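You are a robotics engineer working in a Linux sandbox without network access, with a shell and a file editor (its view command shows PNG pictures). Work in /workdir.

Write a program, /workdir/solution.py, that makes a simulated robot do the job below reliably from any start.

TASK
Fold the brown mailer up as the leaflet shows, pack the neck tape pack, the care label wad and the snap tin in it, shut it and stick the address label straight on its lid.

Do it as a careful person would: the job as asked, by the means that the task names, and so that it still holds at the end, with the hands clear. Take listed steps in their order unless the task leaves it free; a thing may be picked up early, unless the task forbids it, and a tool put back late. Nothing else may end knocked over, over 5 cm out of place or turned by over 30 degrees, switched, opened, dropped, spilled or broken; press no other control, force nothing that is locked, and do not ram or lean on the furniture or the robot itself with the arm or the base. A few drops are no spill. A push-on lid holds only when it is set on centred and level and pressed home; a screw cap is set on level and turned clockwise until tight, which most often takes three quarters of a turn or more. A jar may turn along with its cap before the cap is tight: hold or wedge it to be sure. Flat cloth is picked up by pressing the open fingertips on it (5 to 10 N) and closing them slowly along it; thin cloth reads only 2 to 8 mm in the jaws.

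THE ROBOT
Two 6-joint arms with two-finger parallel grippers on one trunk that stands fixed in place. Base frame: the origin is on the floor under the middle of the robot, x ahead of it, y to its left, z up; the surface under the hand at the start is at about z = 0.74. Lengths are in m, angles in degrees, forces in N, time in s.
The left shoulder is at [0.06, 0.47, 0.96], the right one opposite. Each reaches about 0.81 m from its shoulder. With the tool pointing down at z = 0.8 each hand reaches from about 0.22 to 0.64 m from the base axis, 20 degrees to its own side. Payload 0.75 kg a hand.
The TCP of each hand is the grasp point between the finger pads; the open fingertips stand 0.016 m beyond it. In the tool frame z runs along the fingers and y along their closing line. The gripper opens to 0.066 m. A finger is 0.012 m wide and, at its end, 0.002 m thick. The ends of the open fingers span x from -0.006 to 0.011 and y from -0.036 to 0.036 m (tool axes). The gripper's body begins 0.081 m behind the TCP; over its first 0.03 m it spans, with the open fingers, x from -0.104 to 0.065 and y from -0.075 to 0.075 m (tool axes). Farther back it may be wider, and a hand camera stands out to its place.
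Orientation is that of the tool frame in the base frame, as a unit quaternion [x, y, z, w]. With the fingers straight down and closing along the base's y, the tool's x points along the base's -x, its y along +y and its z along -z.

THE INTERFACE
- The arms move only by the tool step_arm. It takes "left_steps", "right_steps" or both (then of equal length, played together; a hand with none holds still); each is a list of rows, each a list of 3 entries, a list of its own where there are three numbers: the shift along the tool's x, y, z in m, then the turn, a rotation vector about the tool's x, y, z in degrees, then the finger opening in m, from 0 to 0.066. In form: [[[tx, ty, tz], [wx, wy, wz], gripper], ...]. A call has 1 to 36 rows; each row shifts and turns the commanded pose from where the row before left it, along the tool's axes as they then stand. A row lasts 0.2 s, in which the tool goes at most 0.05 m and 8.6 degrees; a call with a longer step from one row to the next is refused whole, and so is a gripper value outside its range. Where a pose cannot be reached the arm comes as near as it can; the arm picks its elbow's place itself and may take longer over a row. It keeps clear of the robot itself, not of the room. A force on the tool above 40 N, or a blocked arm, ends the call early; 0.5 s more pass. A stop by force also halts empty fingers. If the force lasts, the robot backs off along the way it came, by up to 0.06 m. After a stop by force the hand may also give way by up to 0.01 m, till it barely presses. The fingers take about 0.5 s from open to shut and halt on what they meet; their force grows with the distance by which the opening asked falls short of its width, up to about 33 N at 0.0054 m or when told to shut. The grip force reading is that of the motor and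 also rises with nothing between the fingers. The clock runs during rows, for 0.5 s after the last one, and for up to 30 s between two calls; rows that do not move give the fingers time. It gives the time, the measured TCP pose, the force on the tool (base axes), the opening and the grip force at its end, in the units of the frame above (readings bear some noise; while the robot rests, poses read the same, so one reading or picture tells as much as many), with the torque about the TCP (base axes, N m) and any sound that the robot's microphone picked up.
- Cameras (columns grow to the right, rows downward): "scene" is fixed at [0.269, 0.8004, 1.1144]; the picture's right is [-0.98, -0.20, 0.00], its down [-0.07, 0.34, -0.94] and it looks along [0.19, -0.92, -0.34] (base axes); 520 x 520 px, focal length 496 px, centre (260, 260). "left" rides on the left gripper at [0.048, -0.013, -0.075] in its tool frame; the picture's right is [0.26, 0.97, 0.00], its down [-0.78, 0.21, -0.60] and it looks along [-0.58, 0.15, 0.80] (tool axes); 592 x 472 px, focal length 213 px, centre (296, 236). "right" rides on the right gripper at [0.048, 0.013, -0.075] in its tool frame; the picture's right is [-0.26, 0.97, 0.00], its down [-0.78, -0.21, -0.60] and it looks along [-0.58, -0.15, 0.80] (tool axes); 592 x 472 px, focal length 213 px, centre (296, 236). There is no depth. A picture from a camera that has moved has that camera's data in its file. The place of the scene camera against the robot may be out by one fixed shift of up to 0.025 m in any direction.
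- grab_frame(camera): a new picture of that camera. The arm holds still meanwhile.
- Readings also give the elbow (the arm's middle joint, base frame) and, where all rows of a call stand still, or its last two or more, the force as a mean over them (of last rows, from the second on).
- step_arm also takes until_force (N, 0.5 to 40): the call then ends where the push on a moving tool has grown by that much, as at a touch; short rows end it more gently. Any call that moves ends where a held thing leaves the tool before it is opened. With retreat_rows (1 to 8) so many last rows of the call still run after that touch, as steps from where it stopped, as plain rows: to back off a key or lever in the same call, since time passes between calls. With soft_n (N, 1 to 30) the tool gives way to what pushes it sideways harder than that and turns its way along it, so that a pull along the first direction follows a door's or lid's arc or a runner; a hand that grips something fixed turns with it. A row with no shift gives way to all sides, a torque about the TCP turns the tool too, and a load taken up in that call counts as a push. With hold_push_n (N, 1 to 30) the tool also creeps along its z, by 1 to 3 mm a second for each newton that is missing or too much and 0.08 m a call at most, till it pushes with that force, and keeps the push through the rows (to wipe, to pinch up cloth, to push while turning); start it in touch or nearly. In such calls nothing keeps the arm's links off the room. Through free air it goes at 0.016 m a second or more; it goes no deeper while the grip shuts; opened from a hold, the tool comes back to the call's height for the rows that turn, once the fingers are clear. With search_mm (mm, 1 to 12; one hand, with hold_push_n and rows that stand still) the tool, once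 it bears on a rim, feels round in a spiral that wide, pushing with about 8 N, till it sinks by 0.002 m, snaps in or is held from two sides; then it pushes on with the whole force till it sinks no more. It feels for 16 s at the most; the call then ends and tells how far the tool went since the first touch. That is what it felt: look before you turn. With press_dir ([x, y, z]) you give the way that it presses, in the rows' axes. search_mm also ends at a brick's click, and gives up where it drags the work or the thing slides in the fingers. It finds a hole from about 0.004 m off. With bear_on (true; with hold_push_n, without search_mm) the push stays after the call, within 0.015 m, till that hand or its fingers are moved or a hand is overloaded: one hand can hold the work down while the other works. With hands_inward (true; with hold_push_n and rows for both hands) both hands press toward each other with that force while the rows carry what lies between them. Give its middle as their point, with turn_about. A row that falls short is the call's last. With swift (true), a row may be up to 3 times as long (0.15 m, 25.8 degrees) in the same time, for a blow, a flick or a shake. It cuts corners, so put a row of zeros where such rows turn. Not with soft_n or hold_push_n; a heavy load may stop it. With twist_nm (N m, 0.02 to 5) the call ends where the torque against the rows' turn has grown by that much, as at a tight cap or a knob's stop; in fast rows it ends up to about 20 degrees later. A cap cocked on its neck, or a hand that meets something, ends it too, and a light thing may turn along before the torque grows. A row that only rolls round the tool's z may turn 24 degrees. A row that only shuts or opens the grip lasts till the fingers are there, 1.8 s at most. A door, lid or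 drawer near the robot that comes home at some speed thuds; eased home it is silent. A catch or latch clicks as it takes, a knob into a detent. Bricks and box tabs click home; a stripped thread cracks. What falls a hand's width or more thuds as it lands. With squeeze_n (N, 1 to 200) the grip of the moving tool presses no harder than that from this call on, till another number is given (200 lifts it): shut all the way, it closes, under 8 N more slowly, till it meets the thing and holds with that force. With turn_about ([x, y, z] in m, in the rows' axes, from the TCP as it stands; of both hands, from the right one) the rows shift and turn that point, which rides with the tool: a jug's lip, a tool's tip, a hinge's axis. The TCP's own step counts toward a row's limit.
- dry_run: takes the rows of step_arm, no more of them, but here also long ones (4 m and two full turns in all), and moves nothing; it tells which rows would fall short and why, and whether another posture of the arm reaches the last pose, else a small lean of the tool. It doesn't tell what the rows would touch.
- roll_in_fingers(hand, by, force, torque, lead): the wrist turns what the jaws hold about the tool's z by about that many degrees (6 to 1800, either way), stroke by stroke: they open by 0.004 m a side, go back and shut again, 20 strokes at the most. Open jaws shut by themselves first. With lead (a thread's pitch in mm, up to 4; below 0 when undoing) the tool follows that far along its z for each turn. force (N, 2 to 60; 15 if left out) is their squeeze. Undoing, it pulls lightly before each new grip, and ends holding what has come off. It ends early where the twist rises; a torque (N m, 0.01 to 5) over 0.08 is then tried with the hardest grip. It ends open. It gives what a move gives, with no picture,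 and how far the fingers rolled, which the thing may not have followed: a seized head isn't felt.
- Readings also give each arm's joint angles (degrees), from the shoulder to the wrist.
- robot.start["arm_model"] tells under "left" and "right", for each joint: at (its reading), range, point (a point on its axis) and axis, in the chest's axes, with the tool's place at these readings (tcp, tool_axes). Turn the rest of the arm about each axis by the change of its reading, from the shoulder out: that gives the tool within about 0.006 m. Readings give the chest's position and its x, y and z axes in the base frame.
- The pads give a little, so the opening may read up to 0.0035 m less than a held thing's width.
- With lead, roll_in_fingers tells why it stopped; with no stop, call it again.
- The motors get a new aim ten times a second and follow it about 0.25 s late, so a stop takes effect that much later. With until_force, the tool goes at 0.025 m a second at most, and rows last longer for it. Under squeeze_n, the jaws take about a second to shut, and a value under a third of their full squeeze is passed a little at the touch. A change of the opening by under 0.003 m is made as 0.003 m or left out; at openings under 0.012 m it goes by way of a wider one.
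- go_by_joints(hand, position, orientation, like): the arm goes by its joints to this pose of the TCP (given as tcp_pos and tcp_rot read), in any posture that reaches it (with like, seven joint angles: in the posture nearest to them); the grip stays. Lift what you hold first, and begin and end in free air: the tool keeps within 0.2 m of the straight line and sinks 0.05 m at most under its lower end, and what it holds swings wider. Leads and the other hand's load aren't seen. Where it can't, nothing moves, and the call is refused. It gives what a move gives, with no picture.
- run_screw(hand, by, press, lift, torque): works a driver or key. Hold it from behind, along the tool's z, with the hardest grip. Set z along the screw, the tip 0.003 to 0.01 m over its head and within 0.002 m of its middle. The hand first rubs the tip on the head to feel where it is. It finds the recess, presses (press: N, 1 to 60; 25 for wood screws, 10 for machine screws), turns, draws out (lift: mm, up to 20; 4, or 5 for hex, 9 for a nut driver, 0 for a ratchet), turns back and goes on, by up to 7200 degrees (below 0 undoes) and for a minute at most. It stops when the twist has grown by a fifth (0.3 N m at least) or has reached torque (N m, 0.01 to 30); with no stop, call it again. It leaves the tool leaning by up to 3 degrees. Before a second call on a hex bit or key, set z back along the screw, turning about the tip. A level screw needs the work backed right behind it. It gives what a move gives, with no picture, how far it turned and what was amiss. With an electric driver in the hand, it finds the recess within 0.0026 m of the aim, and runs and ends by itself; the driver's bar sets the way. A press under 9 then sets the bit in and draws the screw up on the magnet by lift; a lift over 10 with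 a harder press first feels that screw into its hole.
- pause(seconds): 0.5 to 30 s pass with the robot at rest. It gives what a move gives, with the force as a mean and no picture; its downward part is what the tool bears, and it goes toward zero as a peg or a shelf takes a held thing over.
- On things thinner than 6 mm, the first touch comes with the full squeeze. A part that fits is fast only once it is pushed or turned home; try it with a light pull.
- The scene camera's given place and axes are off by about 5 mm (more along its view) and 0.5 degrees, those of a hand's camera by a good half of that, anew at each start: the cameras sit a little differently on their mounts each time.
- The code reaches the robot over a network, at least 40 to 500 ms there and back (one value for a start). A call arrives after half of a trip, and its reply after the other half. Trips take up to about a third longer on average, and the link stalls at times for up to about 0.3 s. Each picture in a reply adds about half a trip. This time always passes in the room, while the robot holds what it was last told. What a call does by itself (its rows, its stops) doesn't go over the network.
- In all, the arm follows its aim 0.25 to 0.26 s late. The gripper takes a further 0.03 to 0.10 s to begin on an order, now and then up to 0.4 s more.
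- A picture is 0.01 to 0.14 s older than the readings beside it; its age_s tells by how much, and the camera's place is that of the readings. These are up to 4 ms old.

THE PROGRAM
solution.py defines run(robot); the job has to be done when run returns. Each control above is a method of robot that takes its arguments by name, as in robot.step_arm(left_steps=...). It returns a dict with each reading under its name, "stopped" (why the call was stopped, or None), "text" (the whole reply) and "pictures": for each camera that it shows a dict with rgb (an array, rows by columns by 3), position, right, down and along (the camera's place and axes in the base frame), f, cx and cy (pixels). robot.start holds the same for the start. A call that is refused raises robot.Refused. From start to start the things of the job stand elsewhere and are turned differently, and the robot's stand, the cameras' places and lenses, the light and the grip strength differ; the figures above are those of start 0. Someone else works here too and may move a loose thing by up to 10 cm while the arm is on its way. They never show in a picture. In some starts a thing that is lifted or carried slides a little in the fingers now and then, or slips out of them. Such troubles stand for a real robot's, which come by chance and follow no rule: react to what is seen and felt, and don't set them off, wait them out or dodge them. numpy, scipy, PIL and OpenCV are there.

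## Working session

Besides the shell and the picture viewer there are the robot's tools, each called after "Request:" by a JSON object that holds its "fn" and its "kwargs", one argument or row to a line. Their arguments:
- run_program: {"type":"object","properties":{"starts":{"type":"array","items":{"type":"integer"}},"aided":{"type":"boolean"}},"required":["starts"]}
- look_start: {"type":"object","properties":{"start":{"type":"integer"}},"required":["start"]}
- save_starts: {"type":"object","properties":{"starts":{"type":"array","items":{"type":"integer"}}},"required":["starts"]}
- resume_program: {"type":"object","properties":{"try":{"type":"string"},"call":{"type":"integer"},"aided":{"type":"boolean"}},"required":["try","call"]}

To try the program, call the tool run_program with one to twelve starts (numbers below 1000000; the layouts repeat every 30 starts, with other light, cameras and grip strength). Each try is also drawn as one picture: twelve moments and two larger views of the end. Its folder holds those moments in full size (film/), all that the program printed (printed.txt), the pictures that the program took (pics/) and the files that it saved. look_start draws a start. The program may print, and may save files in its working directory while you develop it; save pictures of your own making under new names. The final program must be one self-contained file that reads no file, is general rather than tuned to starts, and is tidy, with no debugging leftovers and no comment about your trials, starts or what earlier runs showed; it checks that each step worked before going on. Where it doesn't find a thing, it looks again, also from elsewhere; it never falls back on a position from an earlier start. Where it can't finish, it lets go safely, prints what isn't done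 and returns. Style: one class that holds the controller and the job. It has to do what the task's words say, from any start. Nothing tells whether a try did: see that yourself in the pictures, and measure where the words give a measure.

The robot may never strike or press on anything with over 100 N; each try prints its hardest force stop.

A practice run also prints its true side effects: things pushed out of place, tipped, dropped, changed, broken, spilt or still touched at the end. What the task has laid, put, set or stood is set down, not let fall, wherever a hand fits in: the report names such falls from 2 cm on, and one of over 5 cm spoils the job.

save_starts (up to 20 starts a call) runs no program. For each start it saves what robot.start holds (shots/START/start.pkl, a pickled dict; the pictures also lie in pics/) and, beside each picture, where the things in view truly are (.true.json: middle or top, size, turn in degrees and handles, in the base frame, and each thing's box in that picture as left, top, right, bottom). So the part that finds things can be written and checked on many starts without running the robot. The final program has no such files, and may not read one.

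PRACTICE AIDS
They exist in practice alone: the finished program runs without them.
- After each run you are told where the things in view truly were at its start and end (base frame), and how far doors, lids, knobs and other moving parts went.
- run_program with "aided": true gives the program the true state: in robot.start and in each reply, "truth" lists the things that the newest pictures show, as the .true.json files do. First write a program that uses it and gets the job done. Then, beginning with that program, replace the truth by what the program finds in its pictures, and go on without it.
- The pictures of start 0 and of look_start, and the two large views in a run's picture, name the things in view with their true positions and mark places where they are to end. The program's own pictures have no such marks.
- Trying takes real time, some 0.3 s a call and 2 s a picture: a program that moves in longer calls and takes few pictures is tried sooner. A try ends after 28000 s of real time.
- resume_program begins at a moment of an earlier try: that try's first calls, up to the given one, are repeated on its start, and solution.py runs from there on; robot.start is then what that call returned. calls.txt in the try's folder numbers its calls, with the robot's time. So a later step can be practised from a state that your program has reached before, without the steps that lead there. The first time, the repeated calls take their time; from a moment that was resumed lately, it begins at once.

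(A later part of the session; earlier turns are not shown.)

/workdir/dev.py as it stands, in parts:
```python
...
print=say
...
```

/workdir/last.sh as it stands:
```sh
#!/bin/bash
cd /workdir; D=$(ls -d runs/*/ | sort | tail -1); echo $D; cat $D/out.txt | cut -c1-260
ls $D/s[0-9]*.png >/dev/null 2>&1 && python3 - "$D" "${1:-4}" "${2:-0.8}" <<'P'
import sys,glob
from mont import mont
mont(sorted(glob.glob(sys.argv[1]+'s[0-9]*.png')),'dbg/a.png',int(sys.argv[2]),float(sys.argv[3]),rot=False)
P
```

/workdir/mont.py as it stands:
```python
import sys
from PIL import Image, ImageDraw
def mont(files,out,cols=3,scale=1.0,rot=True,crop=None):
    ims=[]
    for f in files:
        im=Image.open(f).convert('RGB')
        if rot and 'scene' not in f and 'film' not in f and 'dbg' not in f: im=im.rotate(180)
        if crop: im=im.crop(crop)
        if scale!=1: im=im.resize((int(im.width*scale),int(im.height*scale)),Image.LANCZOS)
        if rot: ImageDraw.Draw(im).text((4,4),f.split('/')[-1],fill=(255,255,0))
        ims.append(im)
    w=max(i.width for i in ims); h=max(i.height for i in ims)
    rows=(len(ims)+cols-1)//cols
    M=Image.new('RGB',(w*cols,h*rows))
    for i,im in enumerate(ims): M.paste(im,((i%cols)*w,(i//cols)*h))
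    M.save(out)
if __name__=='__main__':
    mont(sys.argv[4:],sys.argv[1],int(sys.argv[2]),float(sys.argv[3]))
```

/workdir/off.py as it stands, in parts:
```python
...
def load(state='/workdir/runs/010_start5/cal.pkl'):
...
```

Request:
{"fn": "resume_program", "kwargs": {
  "try": "067_start5",
  "call": 384,
  "aided": true
}}

```text
start 5: the program ran to its end; ended at 908 s after 76 calls; force stops 0; side effects: none; picture: runs/080_start5/film.png
truly, at the start (base frame, m): brown mailer middle [0.35, 0.013, 0.741], turned -90.0 degrees; neck tape pack middle [0.432, 0.344, 0.756], turned 131.0 degrees; brown mailer inside top [0.354, 0.013, 0.743], turned -90.0 degrees; care label wad middle [0.531, 0.441, 0.757], turned 138.0 degrees; snap tin middle [0.48, 0.397, 0.757], turned 134.0 degrees; address label middle [0.355, -0.283, 0.816], turned -94.0 degrees; brown mailer front wall middle [0.263, 0.013, 0.741], turned to 0.0 degrees (shut 90.0, open 0.0); brown mailer right front ear middle [0.263, -0.102, 0.741], turned to -0.0 degrees (shut 90.0, open 0.0); trim board middle [0.481, 0.392, 0.744], turned 134.0 degrees; brown mailer right outer wall middle [0.35, -0.112, 0.741], turned to -0.0 degrees (shut 90.0, open 0.0); brown mailer left front ear middle [0.264, 0.128, 0.741], turned to -0.0 degrees (shut 90.0, open 0.0); brown mailer right wall top middle [0.35, -0.147, 0.741], turned to 0.0 degrees (shut 90.0, open 0.0); brown mailer back wall middle [0.439, 0.013, 0.741], turned to -0.0 degrees (shut 90.0, open 0.0); brown mailer left outer wall middle [0.351, 0.138, 0.741], turned to -0.0 degrees (shut 90.0, open 0.0); brown mailer right back ear middle [0.437, -0.102, 0.741], turned to 0.0 degrees (shut 90.0, open 0.0);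 brown mailer right inner wall middle [0.35, -0.181, 0.741], turned to 0.0 degrees (shut 90.0, open 0.0)
truly, at the end (base frame, m): brown mailer middle [0.323, 0.019, 0.741], turned -90.0 degrees; neck tape pack middle [0.325, -0.027, 0.751], turned 0.0 degrees; brown mailer inside top [0.327, 0.019, 0.743], turned -90.0 degrees; care label wad middle [0.325, 0.075, 0.752], turned 179.0 degrees; address label middle [0.355, -0.283, 0.816], turned -94.0 degrees; brown mailer left lid wing middle [0.387, 0.099, 0.864], turned to 93.1 degrees (shut 90.0, open 0.0); brown mailer left wall top middle [0.323, 0.109, 0.805], turned to 81.5 degrees (shut 90.0, open 0.0); brown mailer right lid wing middle [0.387, -0.062, 0.864], turned to 92.3 degrees (shut 90.0, open 0.0); brown mailer right wall top middle [0.323, -0.072, 0.805], turned to 81.2 degrees (shut 90.0, open 0.0); brown mailer left outer wall middle [0.323, 0.112, 0.773], turned to 89.6 degrees (shut 90.0, open 0.0); brown mailer left front ear middle [0.292, 0.109, 0.772], turned to 89.5 degrees (shut 90.0, open 0.0); brown mailer left inner wall middle [0.323, 0.105, 0.775], turned to 97.8 degrees (shut 90.0, open 0.0); brown mailer right outer wall middle [0.323, -0.075, 0.773], turned to 89.6 degrees (shut 90.0, open 0.0); brown mailer right front ear middle [0.292, -0.072, 0.772], turned to 89.5 degrees (shut 90.0, open 0.0); brown mailer right inner wall middle [0.323, -0.068, 0.775], turned to 98.1 degrees (shut 90.0, open 0.0); label feeder middle [0.416, -0.287, 0.777], turned -94.0 degrees
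truly, parts that move: brown mailer front wall turns from 90 (shut) to 0 (open) degrees: 0 at the start, 0 to 89.5 on the way, 89.5 at the end; brown mailer right front ear turns from 90 (shut) to 0 (open) degrees: -0 at the start, -0 to 89.5 on the way, 89.5 at the end; brown mailer right outer wall turns from 90 (shut) to 0 (open) degrees: -0 at the start, -0 to 89.7 on the way, 89.6 at the end; brown mailer left front ear turns from 90 (shut) to 0 (open) degrees: -0 at the start, -0 to 90 on the way, 89.5 at the end; brown mailer right wall top turns from 90 (shut) to 0 (open) degrees: 0 at the start, 0 to 81.2 on the way, 81.2 at the end; brown mailer back wall turns from 90 (shut) to 0 (open) degrees: -0 at the start, -0 to 90.1 on the way, 89.6 at the end; brown mailer left outer wall turns from 90 (shut) to 0 (open) degrees: -0 at the start, -0 to 90.4 on the way, 89.6 at the end; brown mailer right back ear turns from 90 (shut) to 0 (open) degrees: 0 at the start, 0 to 89.5 on the way, 89.5 at the end
```

```bash
cd /workdir && ./last.sh 7 0.48 | grep -v '^\['
```

```text
runs/080_start5/
    held neck tape pack 34.7
True
     neck tape pack [  1.2 -48.8  11. ] 0.0 0
     care label wad [205.8 419.2  17. ] 138.0 0
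     snap tin [155. 375.  17.] 134.0 0
    held care label wad 27.3
True
     neck tape pack [  2.2 -49.8  11. ] 0.0 0
     care label wad [ 1.7 51.2 12. ] -180.0 0
     snap tin [155. 375.  17.] 134.0 0
    held snap tin 17.3
False
     neck tape pack [  2.2 -49.8  11. ] 0.0 0
     care label wad [ 1.7 52.2 12. ] 179.0 0
     snap tin [172.  384.1  17. ] 133.0 0
MARK packed call 460 t 908.2
```

View /workdir/dbg/a.png

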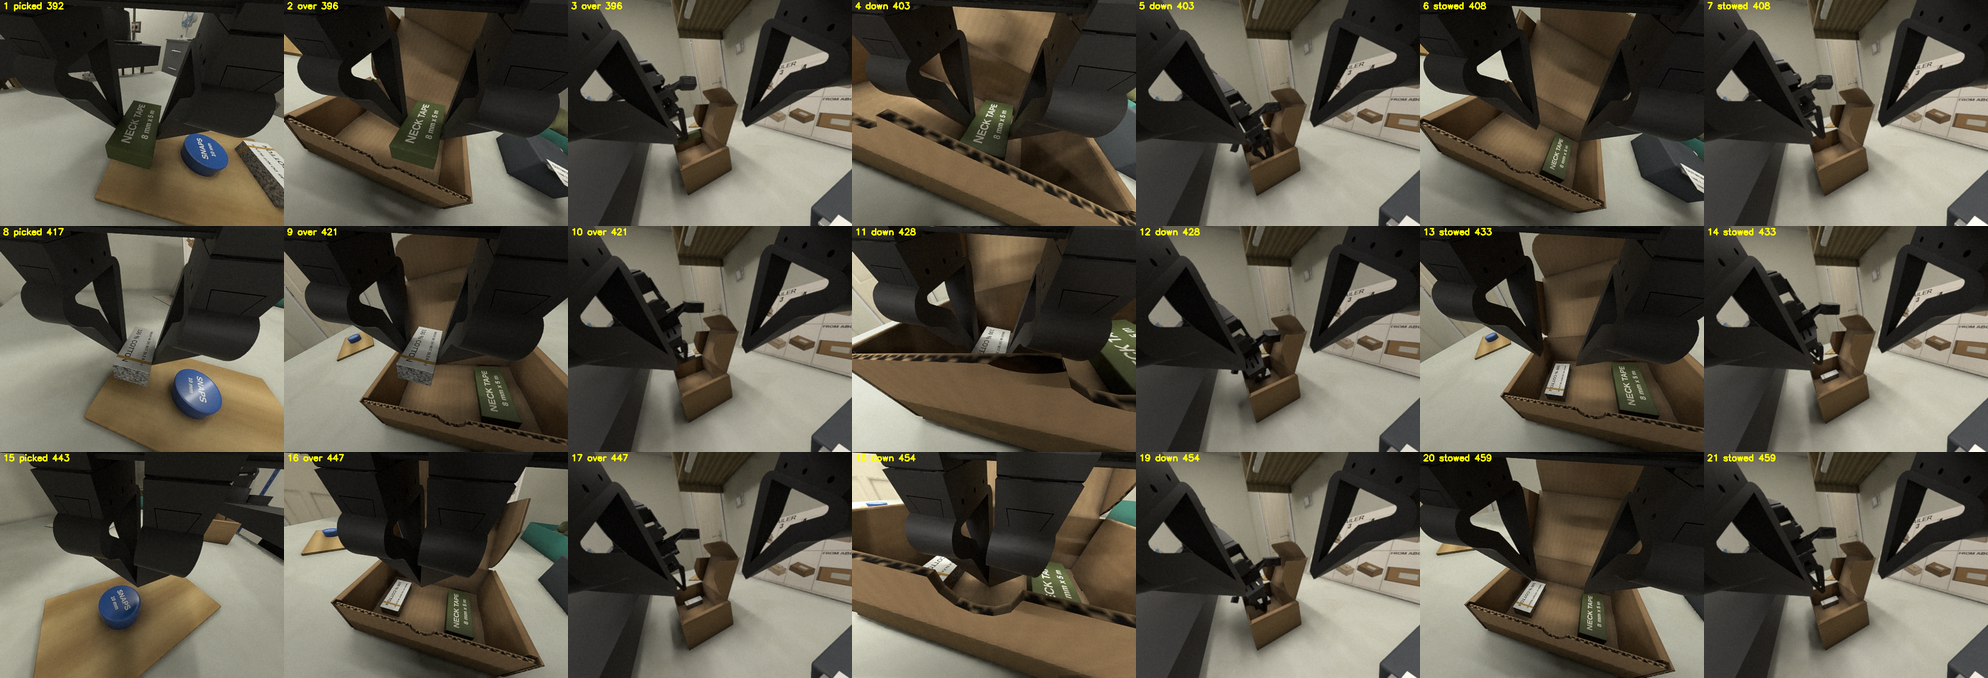

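```bash
cd /workdir && cat truth.py lay.py off.py srch.py | head -90; python3 - <<'P'
from truth import load
import collections
seen=collections.defaultdict(list)
for s in range(20):
    T=load(s)
    T=T if isinstance(T,dict) else {t['name']:t for t in T}
    for k,t in T.items():
        if 'mailer ' in k and 'leaflet' not in k: continue
        seen[k].append((s,t.get('centre') or t.get('top'),t.get('yaw'),t.get('size')))
for k,v in seen.items():
    import numpy as np
    c=np.array([x[1] for x in v]); print(k,len(v),c.min(0),c.max(0),v[0][3])
for s in range(20):
    T=load(s); T=T if isinstance(T,dict) else {t['name']:t for t in T}
    f=lambda k:(T[k]['centre'][:2],T[k]['yaw']) if k in T else None
    print(s,f('brown mailer'),f('trim board'),f('neck tape pack'),f('care label wad'),f('address label'))
P
```

```text
import json,glob,sys
def load(s):
    T={}
    for f in glob.glob(f'shots/{s}/pics/*.true.json'):
        for t in json.load(open(f))['things']: T[t['name']]=t
    return T
if __name__=='__main__':
    for s in sys.argv[1:]:
        T=load(s)
        print('--',s, len(T))
        for n,t in T.items():
            if 'moves' not in t: print('  ',n,t.get('centre',t.get('top')),t['size'],t['yaw'])
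import json,glob,numpy as np,cv2
exec(open('src/a_head.py').read().split('class MailerJob')[0])
def things(s):
    T={}
    for f in glob.glob(f'shots/{s}/pics/*.true.json'):
        d=json.load(open(f))
        for t in (d if isinstance(d,list) else d.get('things',d.get('truth',[]))): T[t['name']]=t
    return T
if __name__=='__main__':
  ims=[];names=set()
  for s in range(20):
    T=things(s); names|=set(T)
    im=np.full((330,480,3),255,np.uint8)
    def px(p): p=np.asarray(p); return np.round(np.stack([240-p[...,1]*400,330-(p[...,0]-0.05)*400],-1)).astype(np.int32)
    m=T['brown mailer']
    for P in PANELS.values(): cv2.polylines(im,[px(P.outline@rz(m['yaw']+90)[:2,:2].T+m['centre'][:2])],True,(40,100,160))
    for n,t in T.items():
        if n.startswith('brown') or 'size' not in t: continue
        c=np.array([[1,1],[1,-1],[-1,-1],[-1,1]])*np.array(t['size'][:2])/2
        cv2.polylines(im,[px(c@rz(t.get('yaw',0))[:2,:2].T+t['centre'][:2])],True,(0,0,0))
    cv2.line(im,tuple(px([0.15,1])),tuple(px([0.15,-1])),(0,0,255))
    for y in(.47,-.47): cv2.circle(im,tuple(px([0.06,y])),240,(0,200,0))
    cv2.putText(im,f"{s} {m['centre'][:2]} {m['yaw']+90:.0f}",(5,15),0,0.5,(0,0,0))
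    ims.append(im)
  print([n for n in names if not n.startswith('brown')])
  cv2.imwrite('dbg/a.png',np.vstack([np.hstack(ims[i:i+4]) for i in range(0,20,4)]))
import glob,pickle,numpy as np,os
os.makedirs('/tmp/off',exist_ok=True)
def load(state='/workdir/runs/010_start5/cal.pkl'):
    g={}
    src=''.join(open(f).read() for f in sorted(glob.glob('/workdir/src/*.py'))+['/workdir/dev.py']); g['SRC']=src
    src=src.replace("open('moves.pkl'","open('/tmp/off/moves.pkl'").replace("open('out.txt','w')","__import__('sys').stdout")
    exec(compile(src,'sol','exec'),g)
    class R: start={}; Refused=Exception
    return g,g['Dev'](R(),state)


def check(g,j,tag,aims,angles={}):
    from scipy.spatial.distance import cdist
    C=j.card_points(angles,j.box); names=list(g['PANELS']); P={}; o=tag+': '
    for h,a in aims.items():
        pts=j.hull(a); P[h]=pts; d=cdist(pts,C).min(0)
        near=sorted(((d[j.face[1]==i].min(),n) for i,n in enumerate(names)))[:3]
        q=j.joints_for(h,a.p,a.turn)
        o+=f"{h[0]} q={None if q is None else np.round(q).astype(int)} ease={j.comfort(h,a):.0f} low={1000*(pts[:,2].min()-0.74):.0f} "+' '.join(f'{k}:{v*1000:.0f}' for v,k in near if v<0.02)+' | '
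    if len(P)==2: o+=f"hands {1000*cdist(*P.values()).min():.0f}"
    print(o)
def show(b,n=5):
    print(len(b))
    for x in b[:n]: print('   ',round(x[1]*1000),round(x[2]),np.array(x[3])*1000,x[4:7])
from off import load
import numpy as np, itertools
from scipy.spatial import cKDTree
g,_=load(); globals().update({k:v for k,v in g.items() if not k.startswith('_') and k not in('print','say')})
class R0: start={}; Refused=Exception
j=g['Dev'](R0(),'/workdir/runs/065_start5/right.pkl'); j.obstacles=cKDTree([[9,9,9]])
TRAY={'lid':-27,'back':89,'front':89,**{f'{h} {n}':a for h in HANDS for n,a in (('outer',90),('top',81),('inner',99),('front ear',90),('back ear',90))}}
names=list(PANELS); _c={}
def tree(angles,skip):
    k=(tuple(sorted(angles.items())),skip)
    if k not in _c:
        P=j.card_points(angles); m=np.array([names[i] not in skip for i in j.face[1]]); _c[k]=(cKDTree(P[m]),j.face[1][m])
    return _c[k]
def clear(aim,angles,skip=()):
    t,o=tree(angles,skip); d,i=t.query(j.hull(aim,FINGER)); return d.min()*1000,names[o[i[d.argmin()]]]
def ease(aims,hand,boxes):
    e=99
    for b in boxes:
        q0=None
        for a in aims:
            a=j.placed(a,SIDE[hand],np.array(b,float)); e=min(e,j.comfort(hand,a))
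            if e<0: return e
            q=j.joints_for(hand,a.p,a.turn)
            if q0 is not None and abs(q-q0).max()>90: return -3
            q0=q
    return e
def apart(a,b): return cKDTree(j.hull(a,FINGER)).query(j.hull(b,FINGER)*(1,-1,1))[0].min()*1000
brown mailer 20 [ 0.296 -0.088  0.741] [0.392 0.172 0.741] [0.186, 0.113, 0.003]
neck tape pack 20 [0.298 0.207 0.756] [0.551 0.507 0.756] [0.07, 0.036, 0.017]
care label wad 20 [0.346 0.221 0.757] [0.531 0.525 0.757] [0.058, 0.028, 0.018]
snap tin 20 [0.364 0.22  0.757] [0.506 0.469 0.757] [0.043, 0.043, 0.018]
address label 20 [ 0.348 -0.357  0.816] [ 0.415 -0.193  0.816] [0.089, 0.044, 0.0]
trim board 13 [0.366 0.279 0.744] [0.502 0.467 0.744] [0.11, 0.19, 0.008]
label feeder 1 [ 0.412 -0.216  0.777] [ 0.412 -0.216  0.777] [0.12, 0.118, 0.075]
0 ([0.345, -0.038], -85.0) None ([0.523, 0.207], -171.0) ([0.495, 0.343], -164.0) ([0.372, -0.342], -75.0)
1 ([0.312, 0.146], -114.0) ([0.381, 0.446], 77.0) ([0.315, 0.462], 74.0) ([0.449, 0.43], 81.0) ([0.401, -0.204], -92.0)
2 ([0.309, 0.042], -105.0) ([0.477, 0.279], 34.0) ([0.44, 0.336], 31.0) ([0.516, 0.221], 38.0) ([0.348, -0.357], -80.0)
3 ([0.351, 0.088], -71.0) ([0.502, 0.391], 5.0) ([0.496, 0.459], 2.0) ([0.508, 0.322], 9.0) ([0.362, -0.22], -67.0)
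4 ([0.327, 0.123], -95.0) None ([0.38, 0.443], 68.0) ([0.51, 0.399], 75.0) ([0.371, -0.257], -78.0)
5 ([0.35, 0.013], -90.0) ([0.481, 0.392], 134.0) ([0.432, 0.344], 131.0) ([0.531, 0.441], 138.0) ([0.355, -0.283], -94.0)
6 ([0.31, -0.037], -93.0) None ([0.535, 0.304], -97.0) ([0.397, 0.313], -90.0) ([0.4, -0.252], -110.0)
7 ([0.296, -0.088], -76.0) None ([0.551, 0.216], -99.0) ([0.414, 0.231], -92.0) ([0.393, -0.32], -108.0)
8 ([0.306, -0.032], -86.0) ([0.467, 0.37], 177.0) ([0.463, 0.302], 174.0) ([0.471, 0.439], -179.0) ([0.412, -0.296], -70.0)
9 ([0.392, 0.172], -65.0) ([0.489, 0.458], -114.0) ([0.551, 0.43], -117.0) ([0.425, 0.487], -110.0) ([0.415, -0.206], -69.0)
10 ([0.319, 0.017], -99.0) ([0.478, 0.356], 138.0) ([0.433, 0.306], 135.0) ([0.525, 0.408], 142.0) ([0.386, -0.215], -121.0)
11 ([0.353, 0.158], -60.0) ([0.366, 0.467], 55.0) ([0.31, 0.507], 52.0) ([0.423, 0.427], 59.0) ([0.352, -0.208], -97.0)
12 ([0.319, 0.144], -128.0) None ([0.52, 0.379], -165.0) ([0.478, 0.51], -158.0) ([0.374, -0.208], -57.0)
13 ([0.312, -0.04], -108.0) ([0.493, 0.299], 1.0) ([0.492, 0.367], -2.0) ([0.495, 0.229], 5.0) ([0.369, -0.339], -97.0)
14 ([0.308, 0.073], -100.0) None ([0.298, 0.396], 105.0) ([0.429, 0.439], 112.0) ([0.407, -0.193], -117.0)
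15 ([0.356, 0.131], -63.0) ([0.482, 0.459], -161.0) ([0.504, 0.394], -164.0) ([0.46, 0.525], -157.0) ([0.349, -0.234], -76.0)
16 ([0.312, -0.06], -80.0) None ([0.472, 0.239], -117.0) ([0.346, 0.296], -110.0) ([0.39, -0.349], -82.0)
17 ([0.351, 0.128], -71.0) ([0.367, 0.435], 14.0) ([0.351, 0.501], 11.0) ([0.383, 0.367], 18.0) ([0.364, -0.214], -67.0)
18 ([0.345, 0.059], -77.0) ([0.464, 0.396], -25.0) ([0.493, 0.458], -28.0) ([0.434, 0.333], -21.0) ([0.387, -0.246], -109.0)
19 ([0.324, 0.077], -80.0) ([0.412, 0.406], -58.0) ([0.47, 0.442], -61.0) ([0.353, 0.369], -54.0) ([0.358, -0.248], -108.0)
```

```bash
cd /workdir && ls shots/3/pics; cat mont.py; python3 - <<'P'
from mont import mont
import glob
mont([glob.glob(f'shots/{s}/pics/*scene.png')[0] for s in range(20)],'dbg/a.png',5,0.7,rot=False)
P
```

```text
000_left.json
000_left.png
000_left.true.json
000_right.json
000_right.png
000_right.true.json
000_scene.json
000_scene.png
000_scene.true.json
import sys
from PIL import Image, ImageDraw
def mont(files,out,cols=3,scale=1.0,rot=True,crop=None):
    ims=[]
    for f in files:
        im=Image.open(f).convert('RGB')
        if rot and 'scene' not in f and 'film' not in f and 'dbg' not in f: im=im.rotate(180)
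        if crop: im=im.crop(crop)
        if scale!=1: im=im.resize((int(im.width*scale),int(im.height*scale)),Image.LANCZOS)
        if rot: ImageDraw.Draw(im).text((4,4),f.split('/')[-1],fill=(255,255,0))
        ims.append(im)
    w=max(i.width for i in ims); h=max(i.height for i in ims)
    rows=(len(ims)+cols-1)//cols
    M=Image.new('RGB',(w*cols,h*rows))
    for i,im in enumerate(ims): M.paste(im,((i%cols)*w,(i//cols)*h))
    M.save(out)
if __name__=='__main__':
    mont(sys.argv[4:],sys.argv[1],int(sys.argv[2]),float(sys.argv[3]))
```

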